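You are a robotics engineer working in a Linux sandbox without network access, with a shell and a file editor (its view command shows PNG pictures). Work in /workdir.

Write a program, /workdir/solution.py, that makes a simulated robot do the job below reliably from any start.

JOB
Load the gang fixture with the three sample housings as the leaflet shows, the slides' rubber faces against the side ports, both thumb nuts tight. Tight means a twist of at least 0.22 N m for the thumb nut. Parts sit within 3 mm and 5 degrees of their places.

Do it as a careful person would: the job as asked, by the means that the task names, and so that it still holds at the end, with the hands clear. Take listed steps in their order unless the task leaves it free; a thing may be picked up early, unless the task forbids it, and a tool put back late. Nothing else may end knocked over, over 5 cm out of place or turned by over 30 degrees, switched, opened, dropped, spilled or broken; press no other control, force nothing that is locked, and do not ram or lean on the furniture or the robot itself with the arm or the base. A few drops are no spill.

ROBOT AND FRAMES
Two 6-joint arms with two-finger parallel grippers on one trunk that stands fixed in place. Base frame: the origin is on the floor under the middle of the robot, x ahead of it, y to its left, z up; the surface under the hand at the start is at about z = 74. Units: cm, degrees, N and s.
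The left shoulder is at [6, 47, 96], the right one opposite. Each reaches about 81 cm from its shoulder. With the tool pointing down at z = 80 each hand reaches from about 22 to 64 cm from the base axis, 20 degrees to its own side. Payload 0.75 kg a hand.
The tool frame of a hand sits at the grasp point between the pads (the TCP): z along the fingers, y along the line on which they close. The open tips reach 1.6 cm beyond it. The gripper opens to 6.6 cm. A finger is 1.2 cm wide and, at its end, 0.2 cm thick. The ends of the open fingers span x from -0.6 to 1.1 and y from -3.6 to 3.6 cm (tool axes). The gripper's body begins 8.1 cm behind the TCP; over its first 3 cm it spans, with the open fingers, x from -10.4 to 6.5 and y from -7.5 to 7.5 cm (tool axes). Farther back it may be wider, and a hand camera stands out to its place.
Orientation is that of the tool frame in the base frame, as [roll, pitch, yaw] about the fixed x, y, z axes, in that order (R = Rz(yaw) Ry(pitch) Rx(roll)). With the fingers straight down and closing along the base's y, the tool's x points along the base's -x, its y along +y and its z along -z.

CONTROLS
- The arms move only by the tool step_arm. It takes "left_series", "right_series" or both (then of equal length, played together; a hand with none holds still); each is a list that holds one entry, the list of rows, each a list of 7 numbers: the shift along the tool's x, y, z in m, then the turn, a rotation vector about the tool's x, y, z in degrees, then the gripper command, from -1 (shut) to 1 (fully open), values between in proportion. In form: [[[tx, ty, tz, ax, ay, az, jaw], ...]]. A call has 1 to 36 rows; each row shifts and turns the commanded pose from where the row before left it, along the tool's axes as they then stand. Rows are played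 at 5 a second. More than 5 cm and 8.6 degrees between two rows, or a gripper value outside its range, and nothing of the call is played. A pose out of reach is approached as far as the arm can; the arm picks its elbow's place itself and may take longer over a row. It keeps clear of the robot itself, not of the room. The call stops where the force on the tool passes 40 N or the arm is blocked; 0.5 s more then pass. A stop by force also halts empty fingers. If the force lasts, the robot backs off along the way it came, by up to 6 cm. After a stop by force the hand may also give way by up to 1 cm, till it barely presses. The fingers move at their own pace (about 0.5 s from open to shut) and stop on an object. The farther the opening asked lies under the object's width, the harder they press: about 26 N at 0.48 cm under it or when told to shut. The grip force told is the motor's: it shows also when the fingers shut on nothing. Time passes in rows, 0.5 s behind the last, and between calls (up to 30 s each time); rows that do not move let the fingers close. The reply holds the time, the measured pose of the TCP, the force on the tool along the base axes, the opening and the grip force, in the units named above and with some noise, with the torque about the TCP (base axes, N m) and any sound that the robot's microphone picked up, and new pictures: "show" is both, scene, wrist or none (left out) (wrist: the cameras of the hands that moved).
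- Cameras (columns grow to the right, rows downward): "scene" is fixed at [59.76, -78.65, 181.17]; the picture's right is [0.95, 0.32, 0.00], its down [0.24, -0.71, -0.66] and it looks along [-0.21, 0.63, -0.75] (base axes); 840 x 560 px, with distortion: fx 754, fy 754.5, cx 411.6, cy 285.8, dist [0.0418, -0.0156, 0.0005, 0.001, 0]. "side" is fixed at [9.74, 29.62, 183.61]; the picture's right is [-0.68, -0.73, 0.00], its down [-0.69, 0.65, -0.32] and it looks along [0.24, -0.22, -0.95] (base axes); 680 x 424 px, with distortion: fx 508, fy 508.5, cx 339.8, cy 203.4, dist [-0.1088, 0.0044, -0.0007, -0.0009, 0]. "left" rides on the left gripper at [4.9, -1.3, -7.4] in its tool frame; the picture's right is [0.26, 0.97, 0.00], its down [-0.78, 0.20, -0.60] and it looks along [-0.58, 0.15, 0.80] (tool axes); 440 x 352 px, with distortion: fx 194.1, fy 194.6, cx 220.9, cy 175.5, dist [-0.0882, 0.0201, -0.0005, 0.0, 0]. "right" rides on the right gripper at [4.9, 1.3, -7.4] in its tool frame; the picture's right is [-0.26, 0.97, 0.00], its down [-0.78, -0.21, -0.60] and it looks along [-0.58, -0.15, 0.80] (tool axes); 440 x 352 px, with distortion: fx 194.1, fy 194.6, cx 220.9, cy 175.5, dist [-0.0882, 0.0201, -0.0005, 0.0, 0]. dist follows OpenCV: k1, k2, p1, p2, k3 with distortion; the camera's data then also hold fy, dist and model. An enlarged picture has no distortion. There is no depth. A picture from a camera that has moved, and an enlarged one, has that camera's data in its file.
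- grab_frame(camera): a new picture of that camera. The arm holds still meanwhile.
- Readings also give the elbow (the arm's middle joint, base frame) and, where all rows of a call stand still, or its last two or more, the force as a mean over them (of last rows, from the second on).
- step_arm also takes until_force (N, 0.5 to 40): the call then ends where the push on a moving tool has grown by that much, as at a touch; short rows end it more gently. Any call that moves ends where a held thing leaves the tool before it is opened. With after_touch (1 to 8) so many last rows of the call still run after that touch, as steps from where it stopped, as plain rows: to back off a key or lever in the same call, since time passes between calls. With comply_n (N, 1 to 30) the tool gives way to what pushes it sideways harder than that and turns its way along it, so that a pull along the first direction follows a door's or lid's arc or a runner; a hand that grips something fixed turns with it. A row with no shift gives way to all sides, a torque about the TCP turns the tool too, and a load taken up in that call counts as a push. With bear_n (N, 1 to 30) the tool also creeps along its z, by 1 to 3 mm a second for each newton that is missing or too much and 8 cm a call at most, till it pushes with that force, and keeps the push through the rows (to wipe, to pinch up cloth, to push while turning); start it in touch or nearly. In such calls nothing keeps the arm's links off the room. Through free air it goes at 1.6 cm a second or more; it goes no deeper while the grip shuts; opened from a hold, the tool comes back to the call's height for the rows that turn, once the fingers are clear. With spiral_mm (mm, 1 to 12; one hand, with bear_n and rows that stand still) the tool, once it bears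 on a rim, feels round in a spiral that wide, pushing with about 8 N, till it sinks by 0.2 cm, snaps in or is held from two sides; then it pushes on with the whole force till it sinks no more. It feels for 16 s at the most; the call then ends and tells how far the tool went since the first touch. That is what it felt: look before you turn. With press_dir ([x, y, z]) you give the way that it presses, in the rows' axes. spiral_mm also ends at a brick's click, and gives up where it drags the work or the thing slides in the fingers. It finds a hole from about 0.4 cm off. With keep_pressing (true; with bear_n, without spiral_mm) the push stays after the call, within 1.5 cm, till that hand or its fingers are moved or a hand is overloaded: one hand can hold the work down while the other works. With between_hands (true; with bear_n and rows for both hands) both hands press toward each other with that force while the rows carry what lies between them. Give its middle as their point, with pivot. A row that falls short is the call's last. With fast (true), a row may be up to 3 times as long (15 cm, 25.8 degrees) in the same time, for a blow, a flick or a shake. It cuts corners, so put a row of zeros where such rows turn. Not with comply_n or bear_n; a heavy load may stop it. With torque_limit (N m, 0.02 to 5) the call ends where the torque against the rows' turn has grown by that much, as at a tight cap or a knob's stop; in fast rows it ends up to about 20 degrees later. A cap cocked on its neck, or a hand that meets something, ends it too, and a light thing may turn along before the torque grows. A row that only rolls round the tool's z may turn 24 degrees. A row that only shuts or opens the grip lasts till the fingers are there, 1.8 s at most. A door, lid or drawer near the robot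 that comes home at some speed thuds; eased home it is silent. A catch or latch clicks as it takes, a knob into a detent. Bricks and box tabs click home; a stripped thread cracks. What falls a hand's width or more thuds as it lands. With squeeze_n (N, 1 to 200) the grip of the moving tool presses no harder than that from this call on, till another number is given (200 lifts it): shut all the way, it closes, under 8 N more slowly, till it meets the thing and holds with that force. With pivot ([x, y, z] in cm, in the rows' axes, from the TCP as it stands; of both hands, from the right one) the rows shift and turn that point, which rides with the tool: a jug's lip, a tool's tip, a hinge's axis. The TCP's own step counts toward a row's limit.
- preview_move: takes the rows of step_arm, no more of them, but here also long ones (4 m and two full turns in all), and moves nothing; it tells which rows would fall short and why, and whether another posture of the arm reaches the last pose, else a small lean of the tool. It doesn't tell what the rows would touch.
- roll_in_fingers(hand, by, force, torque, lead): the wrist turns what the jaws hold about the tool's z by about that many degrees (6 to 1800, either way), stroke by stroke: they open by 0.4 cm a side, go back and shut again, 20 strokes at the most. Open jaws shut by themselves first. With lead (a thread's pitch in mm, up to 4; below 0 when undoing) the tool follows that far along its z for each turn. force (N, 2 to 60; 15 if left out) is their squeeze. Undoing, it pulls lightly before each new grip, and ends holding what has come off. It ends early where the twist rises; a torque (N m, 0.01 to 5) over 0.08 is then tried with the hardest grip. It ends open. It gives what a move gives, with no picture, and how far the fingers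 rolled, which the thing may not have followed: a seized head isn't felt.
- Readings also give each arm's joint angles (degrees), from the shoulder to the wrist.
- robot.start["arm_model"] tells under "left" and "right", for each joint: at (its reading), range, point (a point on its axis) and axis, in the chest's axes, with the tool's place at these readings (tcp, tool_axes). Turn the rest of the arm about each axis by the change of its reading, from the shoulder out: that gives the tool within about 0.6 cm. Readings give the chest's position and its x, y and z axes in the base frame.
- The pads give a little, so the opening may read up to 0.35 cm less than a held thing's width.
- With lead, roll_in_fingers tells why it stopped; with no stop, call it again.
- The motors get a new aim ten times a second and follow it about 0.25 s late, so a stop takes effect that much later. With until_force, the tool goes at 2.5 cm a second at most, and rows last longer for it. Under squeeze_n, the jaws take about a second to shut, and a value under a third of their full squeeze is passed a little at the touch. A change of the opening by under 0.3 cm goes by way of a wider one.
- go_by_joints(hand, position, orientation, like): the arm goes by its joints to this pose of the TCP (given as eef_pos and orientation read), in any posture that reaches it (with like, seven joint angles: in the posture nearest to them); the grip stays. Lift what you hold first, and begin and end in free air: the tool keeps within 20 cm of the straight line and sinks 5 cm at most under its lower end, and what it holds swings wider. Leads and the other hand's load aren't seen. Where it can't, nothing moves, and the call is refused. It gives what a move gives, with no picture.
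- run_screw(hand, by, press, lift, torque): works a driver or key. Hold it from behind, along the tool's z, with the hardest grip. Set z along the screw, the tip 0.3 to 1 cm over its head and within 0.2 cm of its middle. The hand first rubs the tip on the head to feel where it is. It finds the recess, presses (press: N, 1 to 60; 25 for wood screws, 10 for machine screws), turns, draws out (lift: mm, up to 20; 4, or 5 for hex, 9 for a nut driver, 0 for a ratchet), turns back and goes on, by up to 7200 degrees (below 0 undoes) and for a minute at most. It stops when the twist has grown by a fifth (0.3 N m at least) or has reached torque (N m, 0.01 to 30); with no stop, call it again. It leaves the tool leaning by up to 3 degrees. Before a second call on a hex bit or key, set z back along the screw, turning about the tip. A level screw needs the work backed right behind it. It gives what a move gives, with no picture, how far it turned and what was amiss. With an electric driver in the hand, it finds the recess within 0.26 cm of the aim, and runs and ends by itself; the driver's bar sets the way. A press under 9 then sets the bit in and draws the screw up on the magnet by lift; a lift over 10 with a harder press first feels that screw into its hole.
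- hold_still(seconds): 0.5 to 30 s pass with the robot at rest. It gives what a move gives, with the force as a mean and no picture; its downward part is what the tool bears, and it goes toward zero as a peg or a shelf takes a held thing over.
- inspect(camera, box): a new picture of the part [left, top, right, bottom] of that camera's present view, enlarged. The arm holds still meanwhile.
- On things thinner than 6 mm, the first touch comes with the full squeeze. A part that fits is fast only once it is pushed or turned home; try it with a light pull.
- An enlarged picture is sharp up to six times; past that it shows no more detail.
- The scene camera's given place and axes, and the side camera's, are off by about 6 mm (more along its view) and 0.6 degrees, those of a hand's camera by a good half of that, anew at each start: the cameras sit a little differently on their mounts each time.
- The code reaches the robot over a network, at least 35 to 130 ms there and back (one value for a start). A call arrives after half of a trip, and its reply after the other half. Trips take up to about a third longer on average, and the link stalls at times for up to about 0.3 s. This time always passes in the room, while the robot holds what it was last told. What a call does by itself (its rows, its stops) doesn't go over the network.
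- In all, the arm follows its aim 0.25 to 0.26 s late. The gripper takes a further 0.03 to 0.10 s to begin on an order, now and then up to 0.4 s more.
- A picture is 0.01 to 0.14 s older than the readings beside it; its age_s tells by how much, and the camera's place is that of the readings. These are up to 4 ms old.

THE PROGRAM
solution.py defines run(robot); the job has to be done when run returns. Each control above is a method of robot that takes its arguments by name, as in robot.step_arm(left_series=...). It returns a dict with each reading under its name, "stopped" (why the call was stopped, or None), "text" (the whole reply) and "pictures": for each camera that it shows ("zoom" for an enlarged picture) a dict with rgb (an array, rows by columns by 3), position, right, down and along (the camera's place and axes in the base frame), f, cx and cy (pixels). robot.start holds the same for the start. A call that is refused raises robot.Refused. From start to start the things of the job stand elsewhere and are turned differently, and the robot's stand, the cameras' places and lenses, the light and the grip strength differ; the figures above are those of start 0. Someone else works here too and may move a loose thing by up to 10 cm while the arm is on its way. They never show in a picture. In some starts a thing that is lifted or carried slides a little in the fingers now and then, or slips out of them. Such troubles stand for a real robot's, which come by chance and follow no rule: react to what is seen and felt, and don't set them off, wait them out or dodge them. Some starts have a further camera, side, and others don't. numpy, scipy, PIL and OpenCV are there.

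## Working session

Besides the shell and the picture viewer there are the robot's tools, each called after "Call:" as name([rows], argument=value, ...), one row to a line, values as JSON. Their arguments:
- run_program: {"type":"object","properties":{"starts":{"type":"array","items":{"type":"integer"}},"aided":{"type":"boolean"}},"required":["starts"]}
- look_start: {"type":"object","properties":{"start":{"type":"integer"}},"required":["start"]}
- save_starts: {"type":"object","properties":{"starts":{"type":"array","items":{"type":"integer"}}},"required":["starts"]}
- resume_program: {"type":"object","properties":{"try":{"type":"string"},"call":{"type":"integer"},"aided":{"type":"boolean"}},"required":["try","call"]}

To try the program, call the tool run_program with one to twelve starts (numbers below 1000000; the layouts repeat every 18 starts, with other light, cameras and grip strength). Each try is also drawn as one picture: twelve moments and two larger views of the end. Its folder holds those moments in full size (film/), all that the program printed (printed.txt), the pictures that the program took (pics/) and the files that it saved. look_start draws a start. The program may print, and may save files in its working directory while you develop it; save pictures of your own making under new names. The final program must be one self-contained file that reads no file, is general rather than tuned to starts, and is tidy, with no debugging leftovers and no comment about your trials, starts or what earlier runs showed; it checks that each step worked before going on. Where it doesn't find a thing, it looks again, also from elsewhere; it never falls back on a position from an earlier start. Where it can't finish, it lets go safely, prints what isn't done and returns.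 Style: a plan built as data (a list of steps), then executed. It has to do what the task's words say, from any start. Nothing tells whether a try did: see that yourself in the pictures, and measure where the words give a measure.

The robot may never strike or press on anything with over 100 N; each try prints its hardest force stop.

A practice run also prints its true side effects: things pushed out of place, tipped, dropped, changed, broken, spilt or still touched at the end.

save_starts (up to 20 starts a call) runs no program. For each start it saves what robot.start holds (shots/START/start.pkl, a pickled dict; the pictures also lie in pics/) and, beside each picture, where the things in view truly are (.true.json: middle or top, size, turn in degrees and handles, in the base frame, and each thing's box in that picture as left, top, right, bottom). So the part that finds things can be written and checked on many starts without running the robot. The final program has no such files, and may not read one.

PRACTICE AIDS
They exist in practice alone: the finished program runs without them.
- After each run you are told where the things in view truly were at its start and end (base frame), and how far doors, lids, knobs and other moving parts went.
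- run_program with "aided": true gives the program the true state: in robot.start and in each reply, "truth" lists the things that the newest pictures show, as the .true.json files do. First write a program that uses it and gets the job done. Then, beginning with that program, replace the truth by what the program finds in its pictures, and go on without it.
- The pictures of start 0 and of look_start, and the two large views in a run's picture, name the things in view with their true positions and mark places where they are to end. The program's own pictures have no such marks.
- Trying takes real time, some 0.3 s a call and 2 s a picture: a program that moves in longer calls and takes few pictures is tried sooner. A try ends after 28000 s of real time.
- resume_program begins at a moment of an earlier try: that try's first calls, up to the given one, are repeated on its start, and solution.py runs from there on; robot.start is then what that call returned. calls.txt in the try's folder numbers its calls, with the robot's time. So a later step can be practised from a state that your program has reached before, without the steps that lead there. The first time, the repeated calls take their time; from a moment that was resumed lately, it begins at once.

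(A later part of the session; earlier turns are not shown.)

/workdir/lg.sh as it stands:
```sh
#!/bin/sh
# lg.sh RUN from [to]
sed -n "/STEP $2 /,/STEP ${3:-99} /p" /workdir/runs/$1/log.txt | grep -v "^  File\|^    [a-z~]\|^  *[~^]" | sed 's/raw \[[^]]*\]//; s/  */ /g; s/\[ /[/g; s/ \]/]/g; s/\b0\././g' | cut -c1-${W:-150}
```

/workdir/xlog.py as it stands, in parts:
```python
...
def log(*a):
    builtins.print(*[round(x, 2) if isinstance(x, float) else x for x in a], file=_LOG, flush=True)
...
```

Call:
run_program(starts=[36,37,38,39,40,41,42,44,45,46,49], aided=true)

```text
start 36: the program ran to its end; ended at 1278 s after 760 calls; force stops 0; side effects: none; picture: runs/040_start36/film.png
truly, at the start (base frame, cm): sample housing middle [49.6, 31.9, 79.2], turned 170.0 degrees; blanking slide middle [35.0, -14.3, 79.9], turned -89.0 degrees; sealing sleeve middle [27.8, -2.7, 74.9], turned -15.0 degrees; test nipple middle [34.6, -29.0, 75.8], turned -110.0 degrees; sample housing middle [48.3, 44.1, 79.2], turned -173.0 degrees; blanking slide middle [39.8, -14.2, 79.9], turned -89.0 degrees; sealing sleeve middle [28.8, -10.3, 74.9], turned -6.0 degrees; test nipple middle [64.6, -12.3, 75.8], turned 161.0 degrees; sample housing middle [45.9, 54.2, 79.2], turned 1.0 degrees; blanking slide middle [44.6, -14.2, 79.9], turned -89.0 degrees; sealing sleeve middle [52.1, -15.1, 74.9], turned 171.0 degrees; test nipple middle [35.5, -21.6, 75.8], turned 15.0 degrees; clamp bar middle [33.5, 10.1, 74.6], turned -92.0 degrees; thumb nut middle [33.9, 34.8, 74.9], turned -1.0 degrees; thumb nut middle [33.9, 45.8, 74.9], turned 168.0 degrees; slide holder middle [39.9, -14.2, 75.5], turned -89.0 degrees
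truly, at the end (base frame, cm): sample housing middle [45.5, 20.0, 81.4], turned -179.0 degrees; blanking slide middle [53.6, 11.0, 81.5], turned -90.0 degrees; sealing sleeve middle [46.1, 2.0, 84.3], turned 15.0 degrees; test nipple middle [46.1, 2.1, 85.8], turned -169.0 degrees; sample housing middle [45.6, 2.0, 81.4], turned 180.0 degrees; blanking slide middle [53.6, 20.0, 81.5], turned -89.0 degrees; sealing sleeve middle [45.9, 20.0, 84.2], turned 51.0 degrees; test nipple middle [46.0, 11.0, 85.8], turned -168.0 degrees; sample housing middle [45.5, 11.0, 81.4], turned 180.0 degrees; blanking slide middle [53.6, 2.0, 81.5], turned -90.0 degrees; sealing sleeve middle [46.0, 11.0, 84.3], turned 165.0 degrees; test nipple middle [45.9, 20.0, 85.8], turned 74.0 degrees; clamp bar middle [45.9, 11.0, 87.1], turned -90.0 degrees; thumb nut middle [46.0, -4.5, 88.7], turned 80.0 degrees; thumb nut middle [46.0, 26.5, 88.6], turned -120.0 degrees; brown mailer left wall top middle [37.8, -57.3, 74.1], turned to 0.0 degrees (shut 90.0, open 0.0)
truly, parts that move: brown mailer left wall top turns from 90 (shut) to 0 (open) degrees: 0 at the start, 0 to 0 on the way, 0 at the end; brown mailer left outer wall turns from 90 (shut) to 0 (open) degrees: -0 at the start, -0 to -0 on the way, -0 at the end; brown mailer left inner wall turns from 90 (shut) to 0 (open) degrees: 0 at the start, 0 to 0 on the way, 0 at the end
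DONE

start 37: the program ran to its end; ended at 1539 s after 934 calls; force stops 0; side effects: none; picture: runs/040_start37/film.png
truly, at the start (base frame, cm): sample housing middle [67.3, 25.6, 79.2], turned -16.0 degrees; blanking slide middle [50.9, -24.2, 79.9], turned -95.0 degrees; sealing sleeve middle [52.3, -43.2, 74.9], turned 135.0 degrees; test nipple middle [36.7, -5.9, 75.8], turned -167.0 degrees; sample housing middle [60.9, 36.8, 79.2], turned -13.0 degrees; blanking slide middle [55.7, -24.6, 79.9], turned -95.0 degrees; sealing sleeve middle [68.7, -41.8, 74.9], turned 145.0 degrees; test nipple middle [44.9, -36.7, 75.8], turned 54.0 degrees; sample housing middle [57.0, 46.8, 79.2], turned 174.0 degrees; blanking slide middle [60.5, -25.0, 79.9], turned -95.0 degrees; sealing sleeve middle [37.2, -20.3, 74.9], turned -130.0 degrees; test nipple middle [60.8, -19.0, 75.1], turned 9.0 degrees; clamp bar middle [42.0, 0.4, 74.6], turned -88.0 degrees; thumb nut middle [41.3, 28.0, 74.9], turned -116.0 degrees; thumb nut middle [46.1, 35.9, 74.9], turned -27.0 degrees; slide holder middle [55.7, -24.6, 75.5], turned -95.0 degrees
truly, at the end (base frame, cm): sample housing middle [55.5, 9.9, 81.4], turned 180.0 degrees; blanking slide middle [63.6, 1.0, 81.5], turned -90.0 degrees; sealing sleeve middle [56.0, 9.8, 84.3], turned -150.0 degrees; test nipple middle [56.0, 9.8, 85.8], turned -123.0 degrees; sample housing middle [55.5, -7.9, 81.4], turned 180.0 degrees; blanking slide middle [63.6, 10.0, 81.5], turned -90.0 degrees; sealing sleeve middle [56.0, -7.9, 84.3], turned 158.0 degrees; test nipple middle [56.1, 1.0, 85.8], turned -21.0 degrees; sample housing middle [55.6, 1.0, 81.4], turned -180.0 degrees; blanking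 slide middle [63.6, -8.0, 81.5], turned -90.0 degrees; sealing sleeve middle [56.1, 1.0, 84.3], turned 128.0 degrees; test nipple middle [56.0, -7.9, 85.8], turned 85.0 degrees; clamp bar middle [52.5, 1.0, 86.2], turned 90.0 degrees; thumb nut middle [41.3, 28.0, 74.9], turned -116.0 degrees; thumb nut middle [46.1, 35.9, 74.9], turned -27.0 degrees; slide holder middle [55.7, -24.6, 75.5], turned -95.0 degrees
truly, parts that move: brown mailer left inner wall turns from 90 (shut) to 0 (open) degrees: 0 at the start, 0 to 0 on the way, 0 at the end
FAILED step 18 bar

start 38: the program ran to its end; ended at 1395 s after 780 calls; force stops 0; side effects: none; picture: runs/040_start38/film.png
truly, at the start (base frame, cm): sample housing middle [56.6, 33.8, 79.2], turned 176.0 degrees; blanking slide middle [39.1, -15.2, 79.9], turned -89.0 degrees; sealing sleeve middle [63.8, -14.6, 74.9], turned 129.0 degrees; test nipple middle [67.4, -25.4, 75.8], turned -117.0 degrees; sample housing middle [55.8, 41.4, 79.2], turned 177.0 degrees; blanking slide middle [43.9, -15.2, 79.9], turned -89.0 degrees; sealing sleeve middle [27.1, -14.6, 74.9], turned 22.0 degrees; test nipple middle [64.6, -3.2, 75.8], turned 43.0 degrees; sample housing middle [42.3, 54.7, 79.2], turned 174.0 degrees; blanking slide middle [48.7, -15.1, 79.9], turned -89.0 degrees; sealing sleeve middle [32.6, -22.6, 74.9], turned 138.0 degrees; test nipple middle [38.2, -30.8, 75.8], turned -173.0 degrees; clamp bar middle [33.0, 0.9, 74.6], turned -91.0 degrees; thumb nut middle [34.3, 31.1, 74.9], turned -37.0 degrees; thumb nut middle [33.6, 39.3, 74.9], turned 30.0 degrees; slide holder middle [44.0, -15.2, 75.5], turned -89.0 degrees
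truly, at the end (base frame, cm): sample housing middle [45.6, 2.1, 81.4], turned 180.0 degrees; blanking slide middle [53.6, 11.0, 81.5], turned -90.0 degrees; sealing sleeve middle [46.1, 2.1, 84.3], turned 116.0 degrees; test nipple middle [46.1, 11.1, 85.8], turned -59.0 degrees; sample housing middle [45.5, 11.1, 81.4], turned 180.0 degrees; blanking slide middle [53.6, 2.0, 81.5], turned -90.0 degrees; sealing sleeve middle [46.0, 19.9, 84.2], turned 103.0 degrees; test nipple middle [46.1, 2.0, 85.8], turned -176.0 degrees; sample housing middle [45.5, 19.9, 81.4], turned 180.0 degrees; blanking slide middle [53.6, 20.0, 81.5], turned -90.0 degrees; sealing sleeve middle [46.1, 11.1, 84.3], turned -85.0 degrees; test nipple middle [46.0, 19.9, 85.8], turned -82.0 degrees; clamp bar middle [45.9, 11.0, 87.2], turned -90.0 degrees; thumb nut middle [46.0, -4.5, 88.7], turned 35.0 degrees; thumb nut middle [46.0, 26.5, 88.6], turned 97.0 degrees; brown mailer left wall top middle [37.8, -57.3, 74.1], turned to 0.0 degrees (shut 90.0, open 0.0)
truly, parts that move: brown mailer left wall top turns from 90 (shut) to 0 (open) degrees: 0 at the start, 0 to 0 on the way, 0 at the end
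DONE

start 39: the program ran to its end; ended at 1901 s after 1061 calls; force stops 0; side effects: none; picture: runs/040_start39/film.png
truly, at the start (base frame, cm): sample housing middle [61.3, 22.7, 79.2], turned 154.0 degrees; blanking slide middle [43.0, -24.3, 79.9], turned -81.0 degrees; sealing sleeve middle [36.0, -8.1, 74.9], turned 8.0 degrees; test nipple middle [65.1, -22.9, 75.8], turned -76.0 degrees; sample housing middle [55.5, 35.1, 79.2], turned 180.0 degrees; blanking slide middle [47.7, -23.6, 79.9], turned -81.0 degrees; sealing sleeve middle [37.2, 6.1, 74.9], turned 137.0 degrees; test nipple middle [52.0, -42.9, 75.8], turned 164.0 degrees; sample housing middle [63.5, 44.2, 79.2], turned -175.0 degrees; blanking slide middle [52.5, -22.9, 79.9], turned -81.0 degrees; sealing sleeve middle [36.3, -29.2, 74.9], turned 163.0 degrees; test nipple middle [67.4, -38.0, 75.8], turned 66.0 degrees; clamp bar middle [43.0, 1.0, 74.6], turned -90.0 degrees; thumb nut middle [37.9, 23.2, 74.9], turned 5.0 degrees; thumb nut middle [42.6, 41.1, 74.9], turned -105.0 degrees; brown mailer left front ear middle [39.2, -72.1, 74.1], turned to -0.0 degrees (shut 90.0, open 0.0)
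truly, at the end (base frame, cm): sample housing middle [55.6, 1.0, 81.4], turned 180.0 degrees; blanking slide middle [63.6, -8.0, 81.5], turned -90.0 degrees; sealing sleeve middle [56.0, -7.9, 84.3], turned 47.0 degrees; test nipple middle [56.1, 1.0, 85.8], turned -76.0 degrees; sample housing middle [55.5, -7.9, 81.4], turned -180.0 degrees; blanking slide middle [63.6, 10.0, 81.5], turned -90.0 degrees; sealing sleeve middle [55.9, 10.0, 84.2], turned 167.0 degrees; test nipple middle [55.8, 10.0, 85.8], turned -120.0 degrees; sample housing middle [55.4, 10.0, 81.4], turned -180.0 degrees; blanking slide middle [63.6, 1.0, 81.5], turned -90.0 degrees; sealing sleeve middle [56.0, 1.0, 84.3], turned 24.0 degrees; clamp bar middle [55.9, 1.1, 87.2], turned -90.0 degrees; thumb nut middle [56.0, -14.5, 88.7], turned -98.0 degrees; thumb nut middle [56.0, 16.5, 88.6], turned 78.0 degrees; brown mailer left inner wall middle [47.8, -63.8, 74.1], turned to 0.0 degrees (shut 90.0, open 0.0); brown mailer left wall top middle [47.8, -67.3, 74.1], turned to 0.0 degrees (shut 90.0, open 0.0)
truly, parts that move: brown mailer left front ear turns from 90 (shut) to 0 (open) degrees: -0 at the start, -0 to -0 on the way, -0 at the end; brown mailer left inner wall turns from 90 (shut) to 0 (open) degrees: 0 at the start, 0 to 0 on the way, 0 at the end; brown mailer left wall top turns from 90 (shut) to 0 (open) degrees: 0 at the start, 0 to 0 on the way, 0 at the end
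DONE

start 40: the program ran to its end; ended at 1544 s after 858 calls; force stops 0; side effects: none; picture: runs/040_start40/film.png
truly, at the start (base frame, cm): sample housing middle [50.0, 30.3, 79.2], turned 172.0 degrees; blanking slide middle [38.9, -18.4, 79.9], turned -83.0 degrees; sealing sleeve middle [60.7, -30.3, 74.9], turned 43.0 degrees; test nipple middle [50.5, -25.8, 76.6], turned 45.0 degrees; sample housing middle [49.4, 38.8, 79.2], turned 177.0 degrees; blanking slide middle [43.6, -17.8, 79.9], turned -83.0 degrees; sealing sleeve middle [59.1, -14.6, 74.9], turned -105.0 degrees; test nipple middle [35.8, -24.7, 75.8], turned -82.0 degrees; sample housing middle [40.7, 49.2, 79.2], turned -163.0 degrees; blanking slide middle [48.4, -17.2, 79.9], turned -83.0 degrees; sealing sleeve middle [27.7, 2.6, 74.9], turned 7.0 degrees; test nipple middle [34.4, -29.2, 75.8], turned 1.0 degrees; clamp bar middle [32.6, 9.3, 74.6], turned 90.0 degrees; thumb nut middle [29.3, 31.6, 74.9], turned -124.0 degrees; thumb nut middle [28.1, 42.1, 74.9], turned -7.0 degrees; slide holder middle [43.7, -17.8, 75.5], turned -83.0 degrees
truly, at the end (base frame, cm): sample housing middle [45.6, -3.0, 81.4], turned -180.0 degrees; blanking slide middle [53.6, 15.0, 81.5], turned -90.0 degrees; sealing sleeve middle [46.0, -3.0, 84.3], turned 29.0 degrees; test nipple middle [46.1, 6.0, 85.8], turned -148.0 degrees; sample housing middle [45.6, 6.0, 81.4], turned -180.0 degrees; blanking slide middle [53.6, 6.0, 81.5], turned -90.0 degrees; sealing sleeve middle [46.1, 6.0, 84.3], turned -105.0 degrees; test nipple middle [46.1, 15.1, 85.8], turned 172.0 degrees; sample housing middle [45.6, 15.1, 81.4], turned 180.0 degrees; blanking slide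 middle [53.6, -3.0, 81.5], turned -90.0 degrees; sealing sleeve middle [46.1, 15.1, 84.2], turned 80.0 degrees; test nipple middle [46.1, -3.0, 85.8], turned 69.0 degrees; clamp bar middle [45.9, 5.9, 87.2], turned 90.0 degrees; thumb nut middle [46.0, -9.5, 88.7], turned 76.0 degrees; thumb nut middle [46.0, 21.5, 88.6], turned 60.0 degrees; brown mailer left inner wall middle [37.8, -58.8, 74.1], turned to 0.0 degrees (shut 90.0, open 0.0)
truly, parts that move: brown mailer left inner wall turns from 90 (shut) to 0 (open) degrees: 0 at the start, 0 to 0 on the way, 0 at the end
DONE

start 41: the program ran to its end; ended at 1070 s after 675 calls; force stops 1, the hardest at 40 N; side effects: none; picture: runs/040_start41/film.png
truly, at the start (base frame, cm): sample housing middle [54.5, 30.7, 79.2], turned 174.0 degrees; blanking slide middle [51.1, -18.6, 79.9], turned -85.0 degrees; sealing sleeve middle [54.0, -38.7, 74.9], turned 85.0 degrees; test nipple middle [43.6, -29.1, 75.8], turned 99.0 degrees; sample housing middle [58.2, 39.6, 79.2], turned 173.0 degrees; blanking slide middle [55.9, -18.2, 79.9], turned -85.0 degrees; sealing sleeve middle [40.2, -20.5, 74.9], turned -146.0 degrees; test nipple middle [34.8, -16.6, 75.8], turned -20.0 degrees; sample housing middle [47.8, 50.1, 79.2], turned -162.0 degrees; blanking slide middle [60.7, -17.9, 79.9], turned -85.0 degrees; sealing sleeve middle [34.1, -34.9, 74.9], turned -90.0 degrees; test nipple middle [63.9, -1.9, 75.8], turned -106.0 degrees; clamp bar middle [33.3, 7.3, 74.6], turned -82.0 degrees; thumb nut middle [37.5, 28.2, 74.9], turned -5.0 degrees; thumb nut middle [36.0, 38.2, 74.9], turned 147.0 degrees; slide holder middle [56.0, -18.2, 75.5], turned -85.0 degrees
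truly, at the end (base frame, cm): sample housing middle [50.5, -3.0, 81.4], turned -180.0 degrees; blanking slide middle [58.6, 6.0, 81.5], turned -90.0 degrees; sealing sleeve middle [51.0, 6.0, 84.3], turned -168.0 degrees; test nipple middle [51.1, 6.1, 85.8], turned -142.0 degrees; sample housing middle [50.5, 6.0, 81.4], turned -180.0 degrees; blanking slide middle [58.6, 15.0, 81.5], turned -90.0 degrees; sealing sleeve middle [50.9, 14.9, 84.3], turned -74.0 degrees; test nipple middle [50.9, 14.9, 85.8], turned 40.0 degrees; sample housing middle [50.4, 14.9, 81.4], turned 180.0 degrees; blanking slide middle [58.6, -3.0, 81.5], turned -90.0 degrees; sealing sleeve middle [51.0, -2.9, 84.3], turned 60.0 degrees; test nipple middle [62.3, -11.1, 75.1], turned -151.0 degrees; clamp bar middle [33.3, 7.3, 74.6], turned -82.0 degrees; thumb nut middle [37.5, 28.2, 74.9], turned -5.0 degrees; thumb nut middle [36.0, 38.2, 74.9], turned 147.0 degrees; slide holder middle [55.9, -18.2, 75.5], turned -85.0 degrees
truly, parts that move: brown mailer left inner wall turns from 90 (shut) to 0 (open) degrees: 0 at the start, 0 to 0 on the way, 0 at the end; brown mailer left outer wall turns from 90 (shut) to 0 (open) degrees: -0 at the start, -0 to -0 on the way, -0 at the end
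FAILED step 17 right nipple

start 42: the program ran to its end; ended at 1280 s after 764 calls; force stops 0; side effects: none; picture: runs/040_start42/film.png
truly, at the start (base frame, cm): sample housing middle [52.9, 45.2, 79.2], turned 170.0 degrees; blanking slide middle [37.2, -4.6, 79.9], turned -81.0 degrees; sealing sleeve middle [41.1, -17.3, 74.9], turned -74.0 degrees; test nipple middle [30.7, 0.3, 75.8], turned 149.0 degrees; sample housing middle [50.3, 55.4, 79.2], turned 174.0 degrees; blanking slide middle [41.9, -3.9, 79.9], turned -81.0 degrees; sealing sleeve middle [61.2, -18.3, 74.9], turned 91.0 degrees; test nipple middle [61.2, -8.6, 75.8], turned -55.0 degrees; sample housing middle [38.7, 65.3, 79.2], turned -18.0 degrees; blanking slide middle [46.7, -3.1, 79.9], turned -81.0 degrees; sealing sleeve middle [37.0, -22.6, 74.9], turned -33.0 degrees; test nipple middle [62.5, 5.5, 75.8], turned 88.0 degrees; clamp bar middle [24.6, 2.3, 74.6], turned -85.0 degrees; thumb nut middle [27.0, 29.5, 74.9], turned -127.0 degrees; thumb nut middle [36.1, 47.1, 74.9], turned 180.0 degrees; slide holder middle [42.0, -3.8, 75.5], turned -81.0 degrees
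truly, at the end (base frame, cm): sample housing middle [45.5, 12.1, 81.4], turned -180.0 degrees; blanking slide middle [53.6, 21.0, 81.5], turned -90.0 degrees; sealing sleeve middle [46.0, 29.9, 84.2], turned 44.0 degrees; test nipple middle [46.0, 29.9, 85.8], turned 180.0 degrees; sample housing middle [45.4, 20.9, 81.4], turned 180.0 degrees; blanking slide middle [53.6, 30.0, 81.5], turned -90.0 degrees; sealing sleeve middle [45.9, 20.9, 84.3], turned -75.0 degrees; test nipple middle [46.0, 12.1, 85.8], turned -10.0 degrees; sample housing middle [45.5, 29.9, 81.4], turned 180.0 degrees; blanking slide middle [53.6, 12.0, 81.5], turned -89.0 degrees; sealing sleeve middle [46.0, 12.1, 84.3], turned 75.0 degrees; test nipple middle [45.9, 20.9, 85.8], turned 135.0 degrees; clamp bar middle [45.9, 21.0, 87.1], turned -90.0 degrees; thumb nut middle [46.0, 36.5, 88.6], turned 114.0 degrees; thumb nut middle [46.0, 5.5, 88.7], turned 165.0 degrees; brown mailer left back ear middle [46.3, -52.1, 74.1], turned to 0.0 degrees (shut 90.0, open 0.0)
truly, parts that move: brown mailer left back ear turns from 90 (shut) to 0 (open) degrees: 0 at the start, 0 to 0 on the way, 0 at the end
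DONE

start 44: the program ran to its end; ended at 1645 s after 959 calls; force stops 0; side effects: none; picture: runs/040_start44/film.png
truly, at the start (base frame, cm): sample housing middle [45.1, 34.8, 79.2], turned -174.0 degrees; blanking slide middle [46.1, -12.5, 79.9], turned -99.0 degrees; sealing sleeve middle [36.2, -26.0, 74.9], turned 167.0 degrees; test nipple middle [48.9, -28.7, 75.8], turned -24.0 degrees; sample housing middle [46.3, 45.9, 79.2], turned 180.0 degrees; blanking slide middle [50.8, -13.2, 79.9], turned -99.0 degrees; sealing sleeve middle [53.9, -33.3, 74.9], turned 82.0 degrees; test nipple middle [39.9, -11.7, 75.8], turned 101.0 degrees; sample housing middle [46.4, 55.6, 79.2], turned -173.0 degrees; blanking slide middle [55.6, -13.9, 79.9], turned -99.0 degrees; sealing sleeve middle [63.2, 5.6, 74.9], turned -109.0 degrees; test nipple middle [37.7, -21.1, 75.8], turned -77.0 degrees; clamp bar middle [29.9, -5.0, 74.6], turned 79.0 degrees; thumb nut middle [30.8, 27.5, 74.9], turned -43.0 degrees; thumb nut middle [32.5, 50.3, 74.9], turned 16.0 degrees; nipple holder middle [49.0, -22.0, 75.0], turned -90.0 degrees
truly, at the end (base frame, cm): sample housing middle [45.6, 2.1, 81.4], turned 180.0 degrees; blanking slide middle [53.6, 11.0, 81.5], turned -90.0 degrees; sealing sleeve middle [46.1, 11.0, 84.3], turned 72.0 degrees; test nipple middle [46.0, 2.0, 85.8], turned 50.0 degrees; sample housing middle [45.6, 11.0, 81.4], turned 180.0 degrees; blanking slide middle [53.6, 20.0, 81.5], turned -90.0 degrees; sealing sleeve middle [46.1, 2.1, 84.3], turned 114.0 degrees; test nipple middle [46.0, 20.0, 85.8], turned 163.0 degrees; sample housing middle [45.5, 20.0, 81.4], turned -180.0 degrees; blanking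 slide middle [53.6, 2.0, 81.5], turned -90.0 degrees; sealing sleeve middle [46.1, 20.0, 84.2], turned 147.0 degrees; test nipple middle [46.1, 10.9, 85.8], turned 57.0 degrees; clamp bar middle [45.9, 10.9, 87.2], turned 90.0 degrees; thumb nut middle [46.0, -4.5, 88.7], turned 178.0 degrees; thumb nut middle [46.0, 26.5, 88.6], turned 66.0 degrees; brown mailer left wall top middle [37.8, -57.3, 74.1], turned to 0.0 degrees (shut 90.0, open 0.0)
truly, parts that move: brown mailer left wall top turns from 90 (shut) to 0 (open) degrees: 0 at the start, 0 to 0 on the way, 0 at the end
DONE

start 45: the program ran to its end; ended at 1805 s after 1182 calls; force stops 0; side effects: none; picture: runs/040_start45/film.png
truly, at the start (base frame, cm): sample housing middle [55.2, 33.8, 79.2], turned -177.0 degrees; blanking slide middle [40.6, -13.4, 79.9], turned -90.0 degrees; sealing sleeve middle [60.0, 3.0, 74.9], turned 29.0 degrees; test nipple middle [39.4, -32.2, 75.8], turned 167.0 degrees; sample housing middle [47.7, 47.9, 79.2], turned 171.0 degrees; blanking slide middle [45.4, -13.4, 79.9], turned -90.0 degrees; sealing sleeve middle [33.0, -19.2, 74.9], turned -169.0 degrees; test nipple middle [62.1, -26.2, 75.8], turned 58.0 degrees; sample housing middle [43.5, 57.3, 79.2], turned -6.0 degrees; blanking slide middle [50.2, -13.4, 79.9], turned -90.0 degrees; sealing sleeve middle [57.0, -11.8, 74.9], turned 171.0 degrees; test nipple middle [60.1, 7.9, 75.1], turned 113.0 degrees; clamp bar middle [30.5, 6.2, 74.6], turned -82.0 degrees; thumb nut middle [33.7, 32.1, 74.9], turned -80.0 degrees; thumb nut middle [33.1, 38.5, 74.9], turned -178.0 degrees; slide holder middle [45.5, -13.4, 75.5], turned -90.0 degrees
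truly, at the end (base frame, cm): sample housing middle [45.4, 2.0, 81.4], turned -180.0 degrees; blanking slide middle [53.6, 11.0, 81.5], turned -90.0 degrees; sealing sleeve middle [45.7, 6.4, 78.6], turned 28.0 degrees; test nipple middle [39.4, -32.2, 75.8], turned 167.0 degrees; sample housing middle [45.4, 11.1, 81.4], turned 180.0 degrees; blanking slide middle [53.6, 20.1, 81.5], turned -89.0 degrees; sealing sleeve middle [45.9, 11.1, 84.3], turned -49.0 degrees; test nipple middle [62.1, -26.2, 75.8], turned 58.0 degrees; sample housing middle [45.5, 20.1, 81.4], turned -180.0 degrees; blanking slide middle [53.6, 2.0, 81.5], turned -90.0 degrees; sealing sleeve middle [46.0, 20.1, 84.3], turned -167.0 degrees; test nipple middle [33.7, 44.8, 75.1], turned -75.0 degrees; clamp bar middle [30.5, 6.2, 74.6], turned -82.0 degrees; thumb nut middle [33.7, 32.1, 74.9], turned -80.0 degrees; thumb nut middle [33.1, 38.5, 74.9], turned -178.0 degrees; nipple holder middle [49.0, -22.0, 75.0], turned -90.0 degrees
truly, parts that move: brown mailer left wall top turns from 90 (shut) to 0 (open) degrees: 0 at the start, 0 to 0 on the way, 0 at the end; brown mailer left inner wall turns from 90 (shut) to 0 (open) degrees: 0 at the start, 0 to 0 on the way, 0 at the end
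FAILED step 14 right sleeve

start 46: the program ran to its end; ended at 1474 s after 858 calls; force stops 0; side effects: none; picture: runs/040_start46/film.png
truly, at the start (base frame, cm): sample housing middle [49.6, 29.8, 79.2], turned -169.0 degrees; blanking slide middle [37.1, -17.6, 79.9], turned -100.0 degrees; sealing sleeve middle [40.3, -29.1, 74.9], turned 8.0 degrees; test nipple middle [30.8, -20.2, 75.8], turned 77.0 degrees; sample housing middle [56.6, 39.2, 79.2], turned 176.0 degrees; blanking slide middle [41.9, -18.4, 79.9], turned -100.0 degrees; sealing sleeve middle [30.2, 8.7, 74.9], turned -161.0 degrees; test nipple middle [58.4, -37.9, 75.8], turned 26.0 degrees; sample housing middle [55.4, 50.5, 79.2], turned -178.0 degrees; blanking slide middle [46.6, -19.2, 79.9], turned -100.0 degrees; sealing sleeve middle [31.0, -13.5, 74.9], turned -3.0 degrees; test nipple middle [66.4, -5.8, 75.8], turned -77.0 degrees; clamp bar middle [36.4, 7.6, 74.6], turned -93.0 degrees; thumb nut middle [34.0, 30.3, 74.9], turned 18.0 degrees; thumb nut middle [35.9, 41.1, 74.9], turned -8.0 degrees; slide holder middle [41.9, -18.4, 75.5], turned -100.0 degrees
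truly, at the end (base frame, cm): sample housing middle [50.5, -3.0, 81.4], turned -180.0 degrees; blanking slide middle [58.6, 6.0, 81.5], turned -90.0 degrees; sealing sleeve middle [51.0, -2.9, 84.3], turned -81.0 degrees; test nipple middle [50.9, 14.9, 85.8], turned 167.0 degrees; sample housing middle [50.5, 6.0, 81.4], turned 180.0 degrees; blanking slide middle [58.6, -3.0, 81.5], turned -89.0 degrees; sealing sleeve middle [50.9, 14.9, 84.2], turned -102.0 degrees; test nipple middle [51.0, -2.9, 85.8], turned 56.0 degrees; sample housing middle [50.4, 14.9, 81.4], turned -180.0 degrees; blanking slide middle [58.6, 15.0, 81.5], turned -90.0 degrees; sealing sleeve middle [51.1, 5.9, 84.3], turned 58.0 degrees; test nipple middle [51.0, 5.9, 85.8], turned -72.0 degrees; clamp bar middle [50.9, 6.0, 87.2], turned -90.0 degrees; thumb nut middle [51.0, -9.5, 88.8], turned -120.0 degrees; thumb nut middle [51.0, 21.5, 88.6], turned -34.0 degrees; brown mailer left inner wall middle [42.8, -58.8, 74.1], turned to 0.0 degrees (shut 90.0, open 0.0)
truly, parts that move: brown mailer left inner wall turns from 90 (shut) to 0 (open) degrees: 0 at the start, 0 to 0 on the way, 0 at the end
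DONE

start 49: the program ran to its end; ended at 2078 s after 1112 calls; force stops 0; side effects: none; picture: runs/040_start49/film.png
truly, at the start (base frame, cm): sample housing middle [48.1, 32.8, 79.2], turned 141.0 degrees; blanking slide middle [40.4, -11.8, 79.9], turned -92.0 degrees; sealing sleeve middle [28.3, -8.0, 74.9], turned 74.0 degrees; test nipple middle [59.2, -20.7, 75.8], turned -180.0 degrees; sample housing middle [54.4, 47.8, 79.2], turned -170.0 degrees; blanking slide middle [45.2, -12.0, 79.9], turned -92.0 degrees; sealing sleeve middle [30.1, -17.2, 74.9], turned -120.0 degrees; test nipple middle [61.5, 5.7, 75.8], turned 97.0 degrees; sample housing middle [46.0, 57.2, 79.2], turned -170.0 degrees; blanking slide middle [50.0, -12.2, 79.9], turned -92.0 degrees; sealing sleeve middle [59.4, -10.5, 74.9], turned 107.0 degrees; test nipple middle [62.4, 1.0, 75.8], turned 105.0 degrees; clamp bar middle [29.8, 13.5, 74.6], turned -99.0 degrees; thumb nut middle [34.1, 34.5, 74.9], turned 154.0 degrees; thumb nut middle [28.3, 45.7, 74.9], turned -12.0 degrees; slide holder middle [45.3, -12.0, 75.5], turned -92.0 degrees
truly, at the end (base frame, cm): sample housing middle [45.4, 19.9, 81.4], turned 180.0 degrees; blanking slide middle [53.6, 11.0, 81.5], turned -90.0 degrees; sealing sleeve middle [46.4, 11.2, 85.4], turned -114.0 degrees; test nipple middle [59.2, -20.7, 75.8], turned -180.0 degrees; sample housing middle [45.4, 2.1, 81.4], turned 180.0 degrees; blanking slide middle [53.6, 20.0, 81.5], turned -90.0 degrees; sealing sleeve middle [30.1, -17.2, 74.9], turned -120.0 degrees; test nipple middle [63.3, 35.1, 75.1], turned 55.0 degrees; sample housing middle [45.6, 11.1, 81.4], turned 180.0 degrees; blanking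 slide middle [53.6, 2.0, 81.5], turned -90.0 degrees; sealing sleeve middle [46.0, 19.8, 85.1], turned -5.0 degrees; test nipple middle [32.3, 45.7, 75.1], turned 17.0 degrees; clamp bar middle [29.8, 13.5, 74.6], turned -99.0 degrees; thumb nut middle [32.5, 33.5, 74.9], turned 145.0 degrees; thumb nut middle [28.3, 45.7, 74.9], turned -12.0 degrees; brown mailer left wall top middle [37.8, -57.3, 74.1], turned to 0.0 degrees (shut 90.0, open 0.0)
truly, parts that move: brown mailer left wall top turns from 90 (shut) to 0 (open) degrees: 0 at the start, 0 to 0 on the way, 0 at the end; brown mailer left inner wall turns from 90 (shut) to 0 (open) degrees: 0 at the start, 0 to 0 on the way, 0 at the end; brown mailer left outer wall turns from 90 (shut) to 0 (open) degrees: -0 at the start, -0 to -0 on the way, -0 at the end; brown mailer left back ear turns from 90 (shut) to 0 (open) degrees: 0 at the start, 0 to 0 on the way, 0 at the end; brown mailer left front ear turns from 90 (shut) to 0 (open) degrees: -0 at the start, -0 to -0 on the way, -0 at the end
FAILED step 13 middle sleeve
```

```bash
cd /workdir; cat > tr.sh <<'EOF'
#!/bin/sh
# tr.sh BATCH [starts] : list troubles
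b=$1; shift
for d in $(if [ $# -gt 0 ]; then for s in "$@"; do echo runs/${b}_start$s; done; else ls -d runs/${b}_start*; fi); do echo "== $d"; grep -a '^!!\|^STEP\|FAILED\|DONE\|Traceback' $d/log.txt | sed 's/stopped in row [0-9]* ([a-z]* hand): //; s/; the commanded pose is now the measured one//' | awk '/^STEP/{last=$2" "$3" "$4" "$5; next} {if(last!=""&&/^!!/){printf "[%s] ", last}; last=""; print substr($0,1,120)}'; done
EOF
chmod +x tr.sh; ./tr.sh 040
```

```text
== runs/040_start36
[13 load middle sleeve] !! load: a sleeve is not where it was t 502.5
[14 load right sleeve] !! load: a sleeve lies the other way round t 562.6
DONE 1278.0
== runs/040_start37
[14 load right sleeve] !! load: a sleeve is not where it was t 728.8
!! load: a sleeve is not where it was t 824.5
[18 load bar t] !! load: the bar has slid in the fingers t 1149.6
!! load: the left arm was stopped: the held thing left the tool t 1153.3
!! a bar has left the fingers t 1154.2
!! load: a bar is not where it was t 1181.0
!! load: the left arm was stopped: the held thing left the tool t 1207.8
!! a bar has left the fingers t 1208.9
!! load: the left arm was stopped: the arm was blocked t 1285.8
!! load: a bar is not to be found t 1404.4
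!! load: a bar is not to be found t 1533.4
FAILED
== runs/040_start38
DONE 1395.3
== runs/040_start39
[17 load right nipple] !! load: the nipple has slid in the fingers t 1288.4
DONE 1900.6
== runs/040_start40
[9 load middle slide] !! load: the left arm was stopped: the held thing left the tool t 301.9
!! a slide has left the fingers t 303.1
[11 load right slide] !! load: the slide has slid in the fingers t 508.6
!! load: the slide has slid in the fingers t 526.0
!! load: a slide is not where it was t 548.6
[14 load right sleeve] !! load: a sleeve lies the other way round t 694.7
[15 load left nipple] !! load: a nipple is not where it was t 735.7
[17 load right nipple] !! load: the right arm was stopped: the held thing left the tool t 955.5
!! a nipple has left the fingers t 957.7
DONE 1543.9
== runs/040_start41
[4 fetch sleeve nipple] !! fetch: the right arm was stopped: the force on the tool passed its limit at 40 N (the readings are from after the sto
[7 load middle housing] !! load: the housing has slid in the fingers t 464.0
[17 load right nipple] !! load: a nipple cannot be gripped where it seems to be t 955.5
!! load: a nipple cannot be gripped where it seems to be t 966.8
!! load: a nipple cannot be gripped where it seems to be t 982.6
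!! load: a nipple cannot be gripped where it seems to be t 993.0
!! load: a nipple cannot be gripped where it seems to be t 1013.2
!! load: a nipple cannot be gripped where it seems to be t 1021.8
!! load: a nipple cannot be gripped where it seems to be t 1031.0
!! load: a nipple cannot be gripped where it seems to be t 1040.2
!! load: a nipple cannot be gripped where it seems to be t 1050.1
!! load: a nipple cannot be gripped where it seems to be t 1059.6
!! load: a nipple cannot be gripped where it seems to be t 1069.1
FAILED
== runs/040_start42
[4 fetch sleeve nipple] !! fetch: the left arm was stopped: the held thing left the tool t 195.3
!! a nipple has left the fingers t 196.3
[14 load right sleeve] !! load: a sleeve is not where it was t 596.9
[17 load right nipple] !! load: a nipple lies the other way round t 790.6
DONE 1279.9
== runs/040_start44
DONE 1644.8
== runs/040_start45
[4 fetch sleeve nipple] !! fetch: the left arm was stopped: the held thing left the tool t 185.2
!! a slide has left the fingers t 186.3
!! fetch: the slide has slid in the fingers t 316.8
[7 load middle housing] !! load: the housing has slid in the fingers t 577.4
[8 load left housing] !! load: the left arm was stopped: the held thing left the tool t 614.7
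!! a housing has left the fingers t 615.8
!! load: the housing has slid in the fingers t 659.5
[11 load right slide] !! load: the slide has slid in the fingers t 939.0
!! load: a slide is not where it was t 966.5
!! load: the slide has slid in the fingers t 994.5
!! load: the slide has slid in the fingers t 1162.9
[14 load right sleeve] !! load: the right hand has met something t 1534.6
!! load: the right hand has met something t 1552.4
!! load: the right hand has met something t 1569.5
!! load: the sleeve has slid in the fingers t 1576.0
!! load: the right hand has met something t 1591.1
!! load: the right hand has met something t 1608.7
!! load: the sleeve has slid in the fingers t 1615.4
!! load: a sleeve was missed t 1654.8
!! load: a sleeve is not to be found t 1789.5
FAILED
== runs/040_start46
[9 load middle slide] !! load: the slide has slid in the fingers t 428.4
[17 load right nipple] !! load: a nipple lies the other way round t 875.0
[19 load right nut] !! load: the right nut binds t 1048.2
DONE 1473.9
== runs/040_start49
[4 fetch sleeve nipple] !! fetch: the left arm was stopped: the held thing left the tool t 178.9
!! a nipple has left the fingers t 179.9
!! fetch: the slide has slid in the fingers t 517.0
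[7 load middle housing] !! load: the left arm was stopped: the held thing left the tool t 961.4
!! a housing has left the fingers t 962.4
!! load: the left arm was stopped: the held thing left the tool t 983.1
!! a housing has left the fingers t 984.2
!! load: the left arm was stopped: the held thing left the tool t 1008.7
!! a housing has left the fingers t 1009.8
[12 load left sleeve] !! load: a sleeve is not where it was t 1320.1
!! load: a sleeve lies the other way round t 1365.4
[13 load middle sleeve] !! load: a sleeve lies the other way round t 1662.7
!! load: a sleeve is not where it was t 1753.1
!! load: a sleeve is not to be found t 1882.8
!! load: a sleeve is not to be found t 2077.5
FAILED
```

```bash
cd /workdir && W=150 ./lg.sh 040_start37 18 | grep -av 'candidate' | head -90
```

```text
STEP 18 load bar t 1054.0 cpu 141.43 MB 307
 carry left bar [-12.91 18.31 -.16] to bar [-1.03 . 12.43] sweep None tilt 36 yaw 180 w 3.0 cost 10.8 t 941.6
 look 128 bar 0 [.05 -.09 .01 -.06 .05 -.08] .98 205 .22
 line up [-.1 .11 -.07]
 width 2.99 3.0 [-.1 .14 -.05]
 look 129 bar 0 [-.03 -.08 .06 .13 .55 1.09] .98 179 3.25
 look 130 fixture 0 [.03 -.08 -. -.02 .02 -.15] .7 91 .41
 look 130 fixture 1 [-.3 .17 -.44 .05 .04 .24] .77 90 4.13
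 line up [.03 -.16 .06 -.02 -.16 .22]
 line up [.09 -.1 .47 -.06 -.1 .45]
 line up [-.05 .1 .08 .04 .1 -.02]
 insert .9 [-.14 .25 -2.32] [11.9, -6.0, 5.0]
 trim [-.1 .22 -2.31]
 insert .9 [-.11 .29 -2.32] [5.3, -1.8, 6.1]
 look 131 bar 0 [.01 .02 .03 .19 -.3 -.45] .96 176 .74
 look 132 fixture 0 [-.05 -.06 -.02 .08 .07 .27] .69 84 .83
 look 132 fixture 1 [.13 -.03 -.15 .05 .01 -.86] .74 96 2.53
 line up [-.13 -.01 -.04 .03 -.01 -.03]
 insert .9 [-.25 .36 -2.36] [6.9, -4.1, 6.5]
 trim [-.1 .2 -2.38]
 insert .9 [-.22 .29 -2.39] [9.3, -5.3, -1.3]
 insert 1.3 [-.33 .38 -2.41] [5.1, -.8, 10.1]
 look 133 bar 0 [. .01 .02 .3 -.17 -.24] .96 174 .7
 look 134 fixture 0 [-.08 -.08 -.05 .02 .08 .32] .73 89 1.28
 look 134 fixture 1 [.1 -.02 -.17 -.03 .03 -.94] .75 91 3.03
 line up [.07 .08 .07 -.13 .07 -.09]
 insert .9 [-.12 .13 -2.38] [-12.4, 8.6, 3.0]
 trim [-.13 .17 -2.39]
 insert .9 [-.25 .29 -2.42] [10.8, -6.0, 5.5]
 look 135 bar 0 [-. -.01 -.01 .15 -.11 -.12] .97 175 .19
 look 136 fixture 0 [-. -.04 -.01 .02 .04 -.13] .66 80 .19
 look 136 fixture 1 [.12 -. -.08 -.05 .02 -.93] .75 92 2.64
 line up [-.03 .13 .13 .07 .13 -.01]
 line up [.01 -.13 -.19 -.02 -.13 -.11]
 insert .9 [.03 -.01 -2.33] [-8.4, 4.7, .8]
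 insert .9 [-.14 .04 -2.37] [8.9, -3.5, 8.2]
 look 137 bar 0 [. .02 .02 .48 .22 .4] .94 171 1.83
 look 138 fixture 0 [.06 -.01 -.07 .07 .01 -.59] .74 95 1.75
 line up [-.03 -.08 .07 -.1 -.08 .21]
 insert .9 [-.06 -.02 -1.66] [7.0, -4.4, -.4]
 insert .9 [-.11 .04 -1.52] [.7, -.6, 2.2]
 insert 1.3 [-.18 .1 -1.55] [7.0, -1.2, 9.3]
 look 139 bar 0 [.07 .05 .07 .08 .65 1.09] .38 69 3.67
 look 139 bar 1 [-.01 -.16 -.19 9.45 -.45 2.59] 1.0 173 10.28
 TRUTH bar centre [-1.5 -.3 16.4] believed [-1.64 -.2 16.38] foot 12.3 yaw 92.0 tilt 12
!! load: the bar has slid in the fingers t 1149.6
!! load: the left arm was stopped: stopped in row 1 (left hand): the held thing left the tool; the commanded pose is now the measured one t 1153.3
!! a bar has left the fingers t 1154.2
 judge bar [-.96 -.13 22.06] -.01 .43 20.03
 judge bar [-.97 .17 12.43] .14 .92 30.0
 search bar 8 [.0, .0, np.float64(.13), np.float64(.96)]
 judge bar [-1.13 .2 12.97] .93 .85 186.27
 found [-.03 -. 1. -.97 .17 12.43]
 TRUTH bar centre [-1.2 . 14.2] believed [-.99 .17 13.02] foot 12.3 yaw 91.0 tilt 5
 carry left bar [-.97 .17 12.43] to bar [-1.03 . 12.43] sweep None tilt 42 yaw 180 w 3.0 cost 7.76 t 1166.7
 look 143 bar 0 [-.13 -.13 .15 -.12 -. .3] .43 67 2.17
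 look 143 bar 1 [.24 .14 .36 .1 -.06 -1.45] .46 78 3.51
 TRUTH bar centre [-1.2 . 14.2] believed [-.99 .17 13.02] foot 12.3 yaw 91.0 tilt 5
!! load: a bar is not where it was t 1181.0
 judge bar [-1.43 .35 13.92] .69 .81 214.75
 judge bar [-1.12 .22 13.6] .74 .79 210.68
 search bar 8 [.0, .0, np.float64(1.01), np.float64(1.01)]
 found [-.03 -.09 1. -1.43 .35 13.92]
 TRUTH bar centre [-1.2 . 14.2] believed [-1.44 .29 14.51] foot 12.3 yaw 91.0 tilt 5
 carry left bar [-1.43 .35 13.92] to bar [-1.03 . 12.43] sweep None tilt 42 yaw 180 w 3.0 cost 7.52 t 1189.3
 look 146 bar 0 [.33 -.16 -.2 -.26 -.04 -1.1] .74 109 5.62
 line up [.12 .03 .86]
 line up [-.01 -.01 .38]
 short .21 2.7
 line up [-.05 .03 -.07]
 width 2.99 3.0 [-.03 .03 -.1]
 TRUTH bar centre [-4.5 . 12.2] believed [-1.12 .13 14.32] foot 10.7 yaw 90.0 tilt 131
!! load: the left arm was stopped: stopped in row 1 (left hand): the held thing left the tool; the commanded pose is now the measured one t 1207.8
!! a bar has left the fingers t 1208.9
 judge bar [-1.56 1.14 21.18] .0 .0 .0
 judge bar [-.92 -.06 12.52] -.03 .55 18.0
 search bar 8 [.0, .0, -.3, np.float64(.24)]
 judge bar [-2.16 .74 19.97] -.05 .26 109.17
 judge bar [-1.72 .24 11.74] -.36 .48 240.15
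 search bar 14 [.0, .0, np.float64(-.05), np.float64(.07)]
 judge bar [-.79 .93 22.22] -.03 .33 165.06
 judge bar [-1.76 .18 11.9] -.39 .5 259.97
 search bar 28 [np.float64(.1), np.float64(.14), np.float64(.1), np.float64(.11), np.float64(.02), np.float64(.08)]
 TRUTH bar centre [-4.5 . 12.2] believed [-1.6 1.11 21.78] foot 10.7 yaw 90.0 tilt 131
!! load: the left arm was stopped: stopped in row 8 (left hand): the arm was blocked; the commanded pose is now the measured one t 1285.8
 judge bar [-2.13 1.32 20.8] -.14 .4 93.41
 judge bar [-1.69 .04 12.26] -.36 .56 122.35
 search bar 8 [.0, .0, np.float64(.06), np.float64(.16)]
 judge bar [-3.39 .66 20.59] -.03 .42 149.42
 judge bar [-1.73 -.05 11.84] -.38 .42 269.95
```

```bash
cd /workdir && cat show.py; python3 show.py 040_start37 129 130 137 138
```

```text
from dev import *
import sys
def show(items,out='tmp/show.png'):
    ims=[]; cache_={}; n=len(items); cols=min(3,n) if n!=4 else 2; k=1.0 if n not in(1,2,4) else 1.45
    for run,num in items:
        if run not in cache_: cache_[run]=restore(run)
        v=cache_[run].views[num]; im=None; kk=k*440/v.size[0]
        if hasattr(v,'fitted'):
            name_,T0,T1=v.fitted[:3]; tool=v.hand.true_pose(v.q); v.blockers=Bulk.of(*v.fitted[3]) if len(v.fitted)>3 else v.hand.fingers(v.width).at(tool)
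            im=overlay(v,KINDS[name_].shape,T0,kk,(255,0,255),step=5/kk); im=overlay(v,KINDS[name_].shape,T1,kk,im=im,step=3/kk)
        else: im=cv2.resize((255*(v.rgb/255.)**.6).astype(np.uint8)[...,::-1].copy(),None,fx=kk,fy=kk)
        im=cv2.resize(im,(int(440*k),int(352*k))); cv2.putText(im,f'{run[9:]}:{num}',(5,20),0,.7,(0,255,255),2); ims.append(im)
    while len(ims)%cols: ims.append(0*ims[0])
    cv2.imwrite(out,np.vstack([np.hstack(ims[i:i+cols]) for i in range(0,len(ims),cols)]))
if __name__=='__main__':
    items=[]
    for a in sys.argv[1:]:
        if 'start' in a: run=a
        else: items.append((run,int(a)))
    show(items)
```

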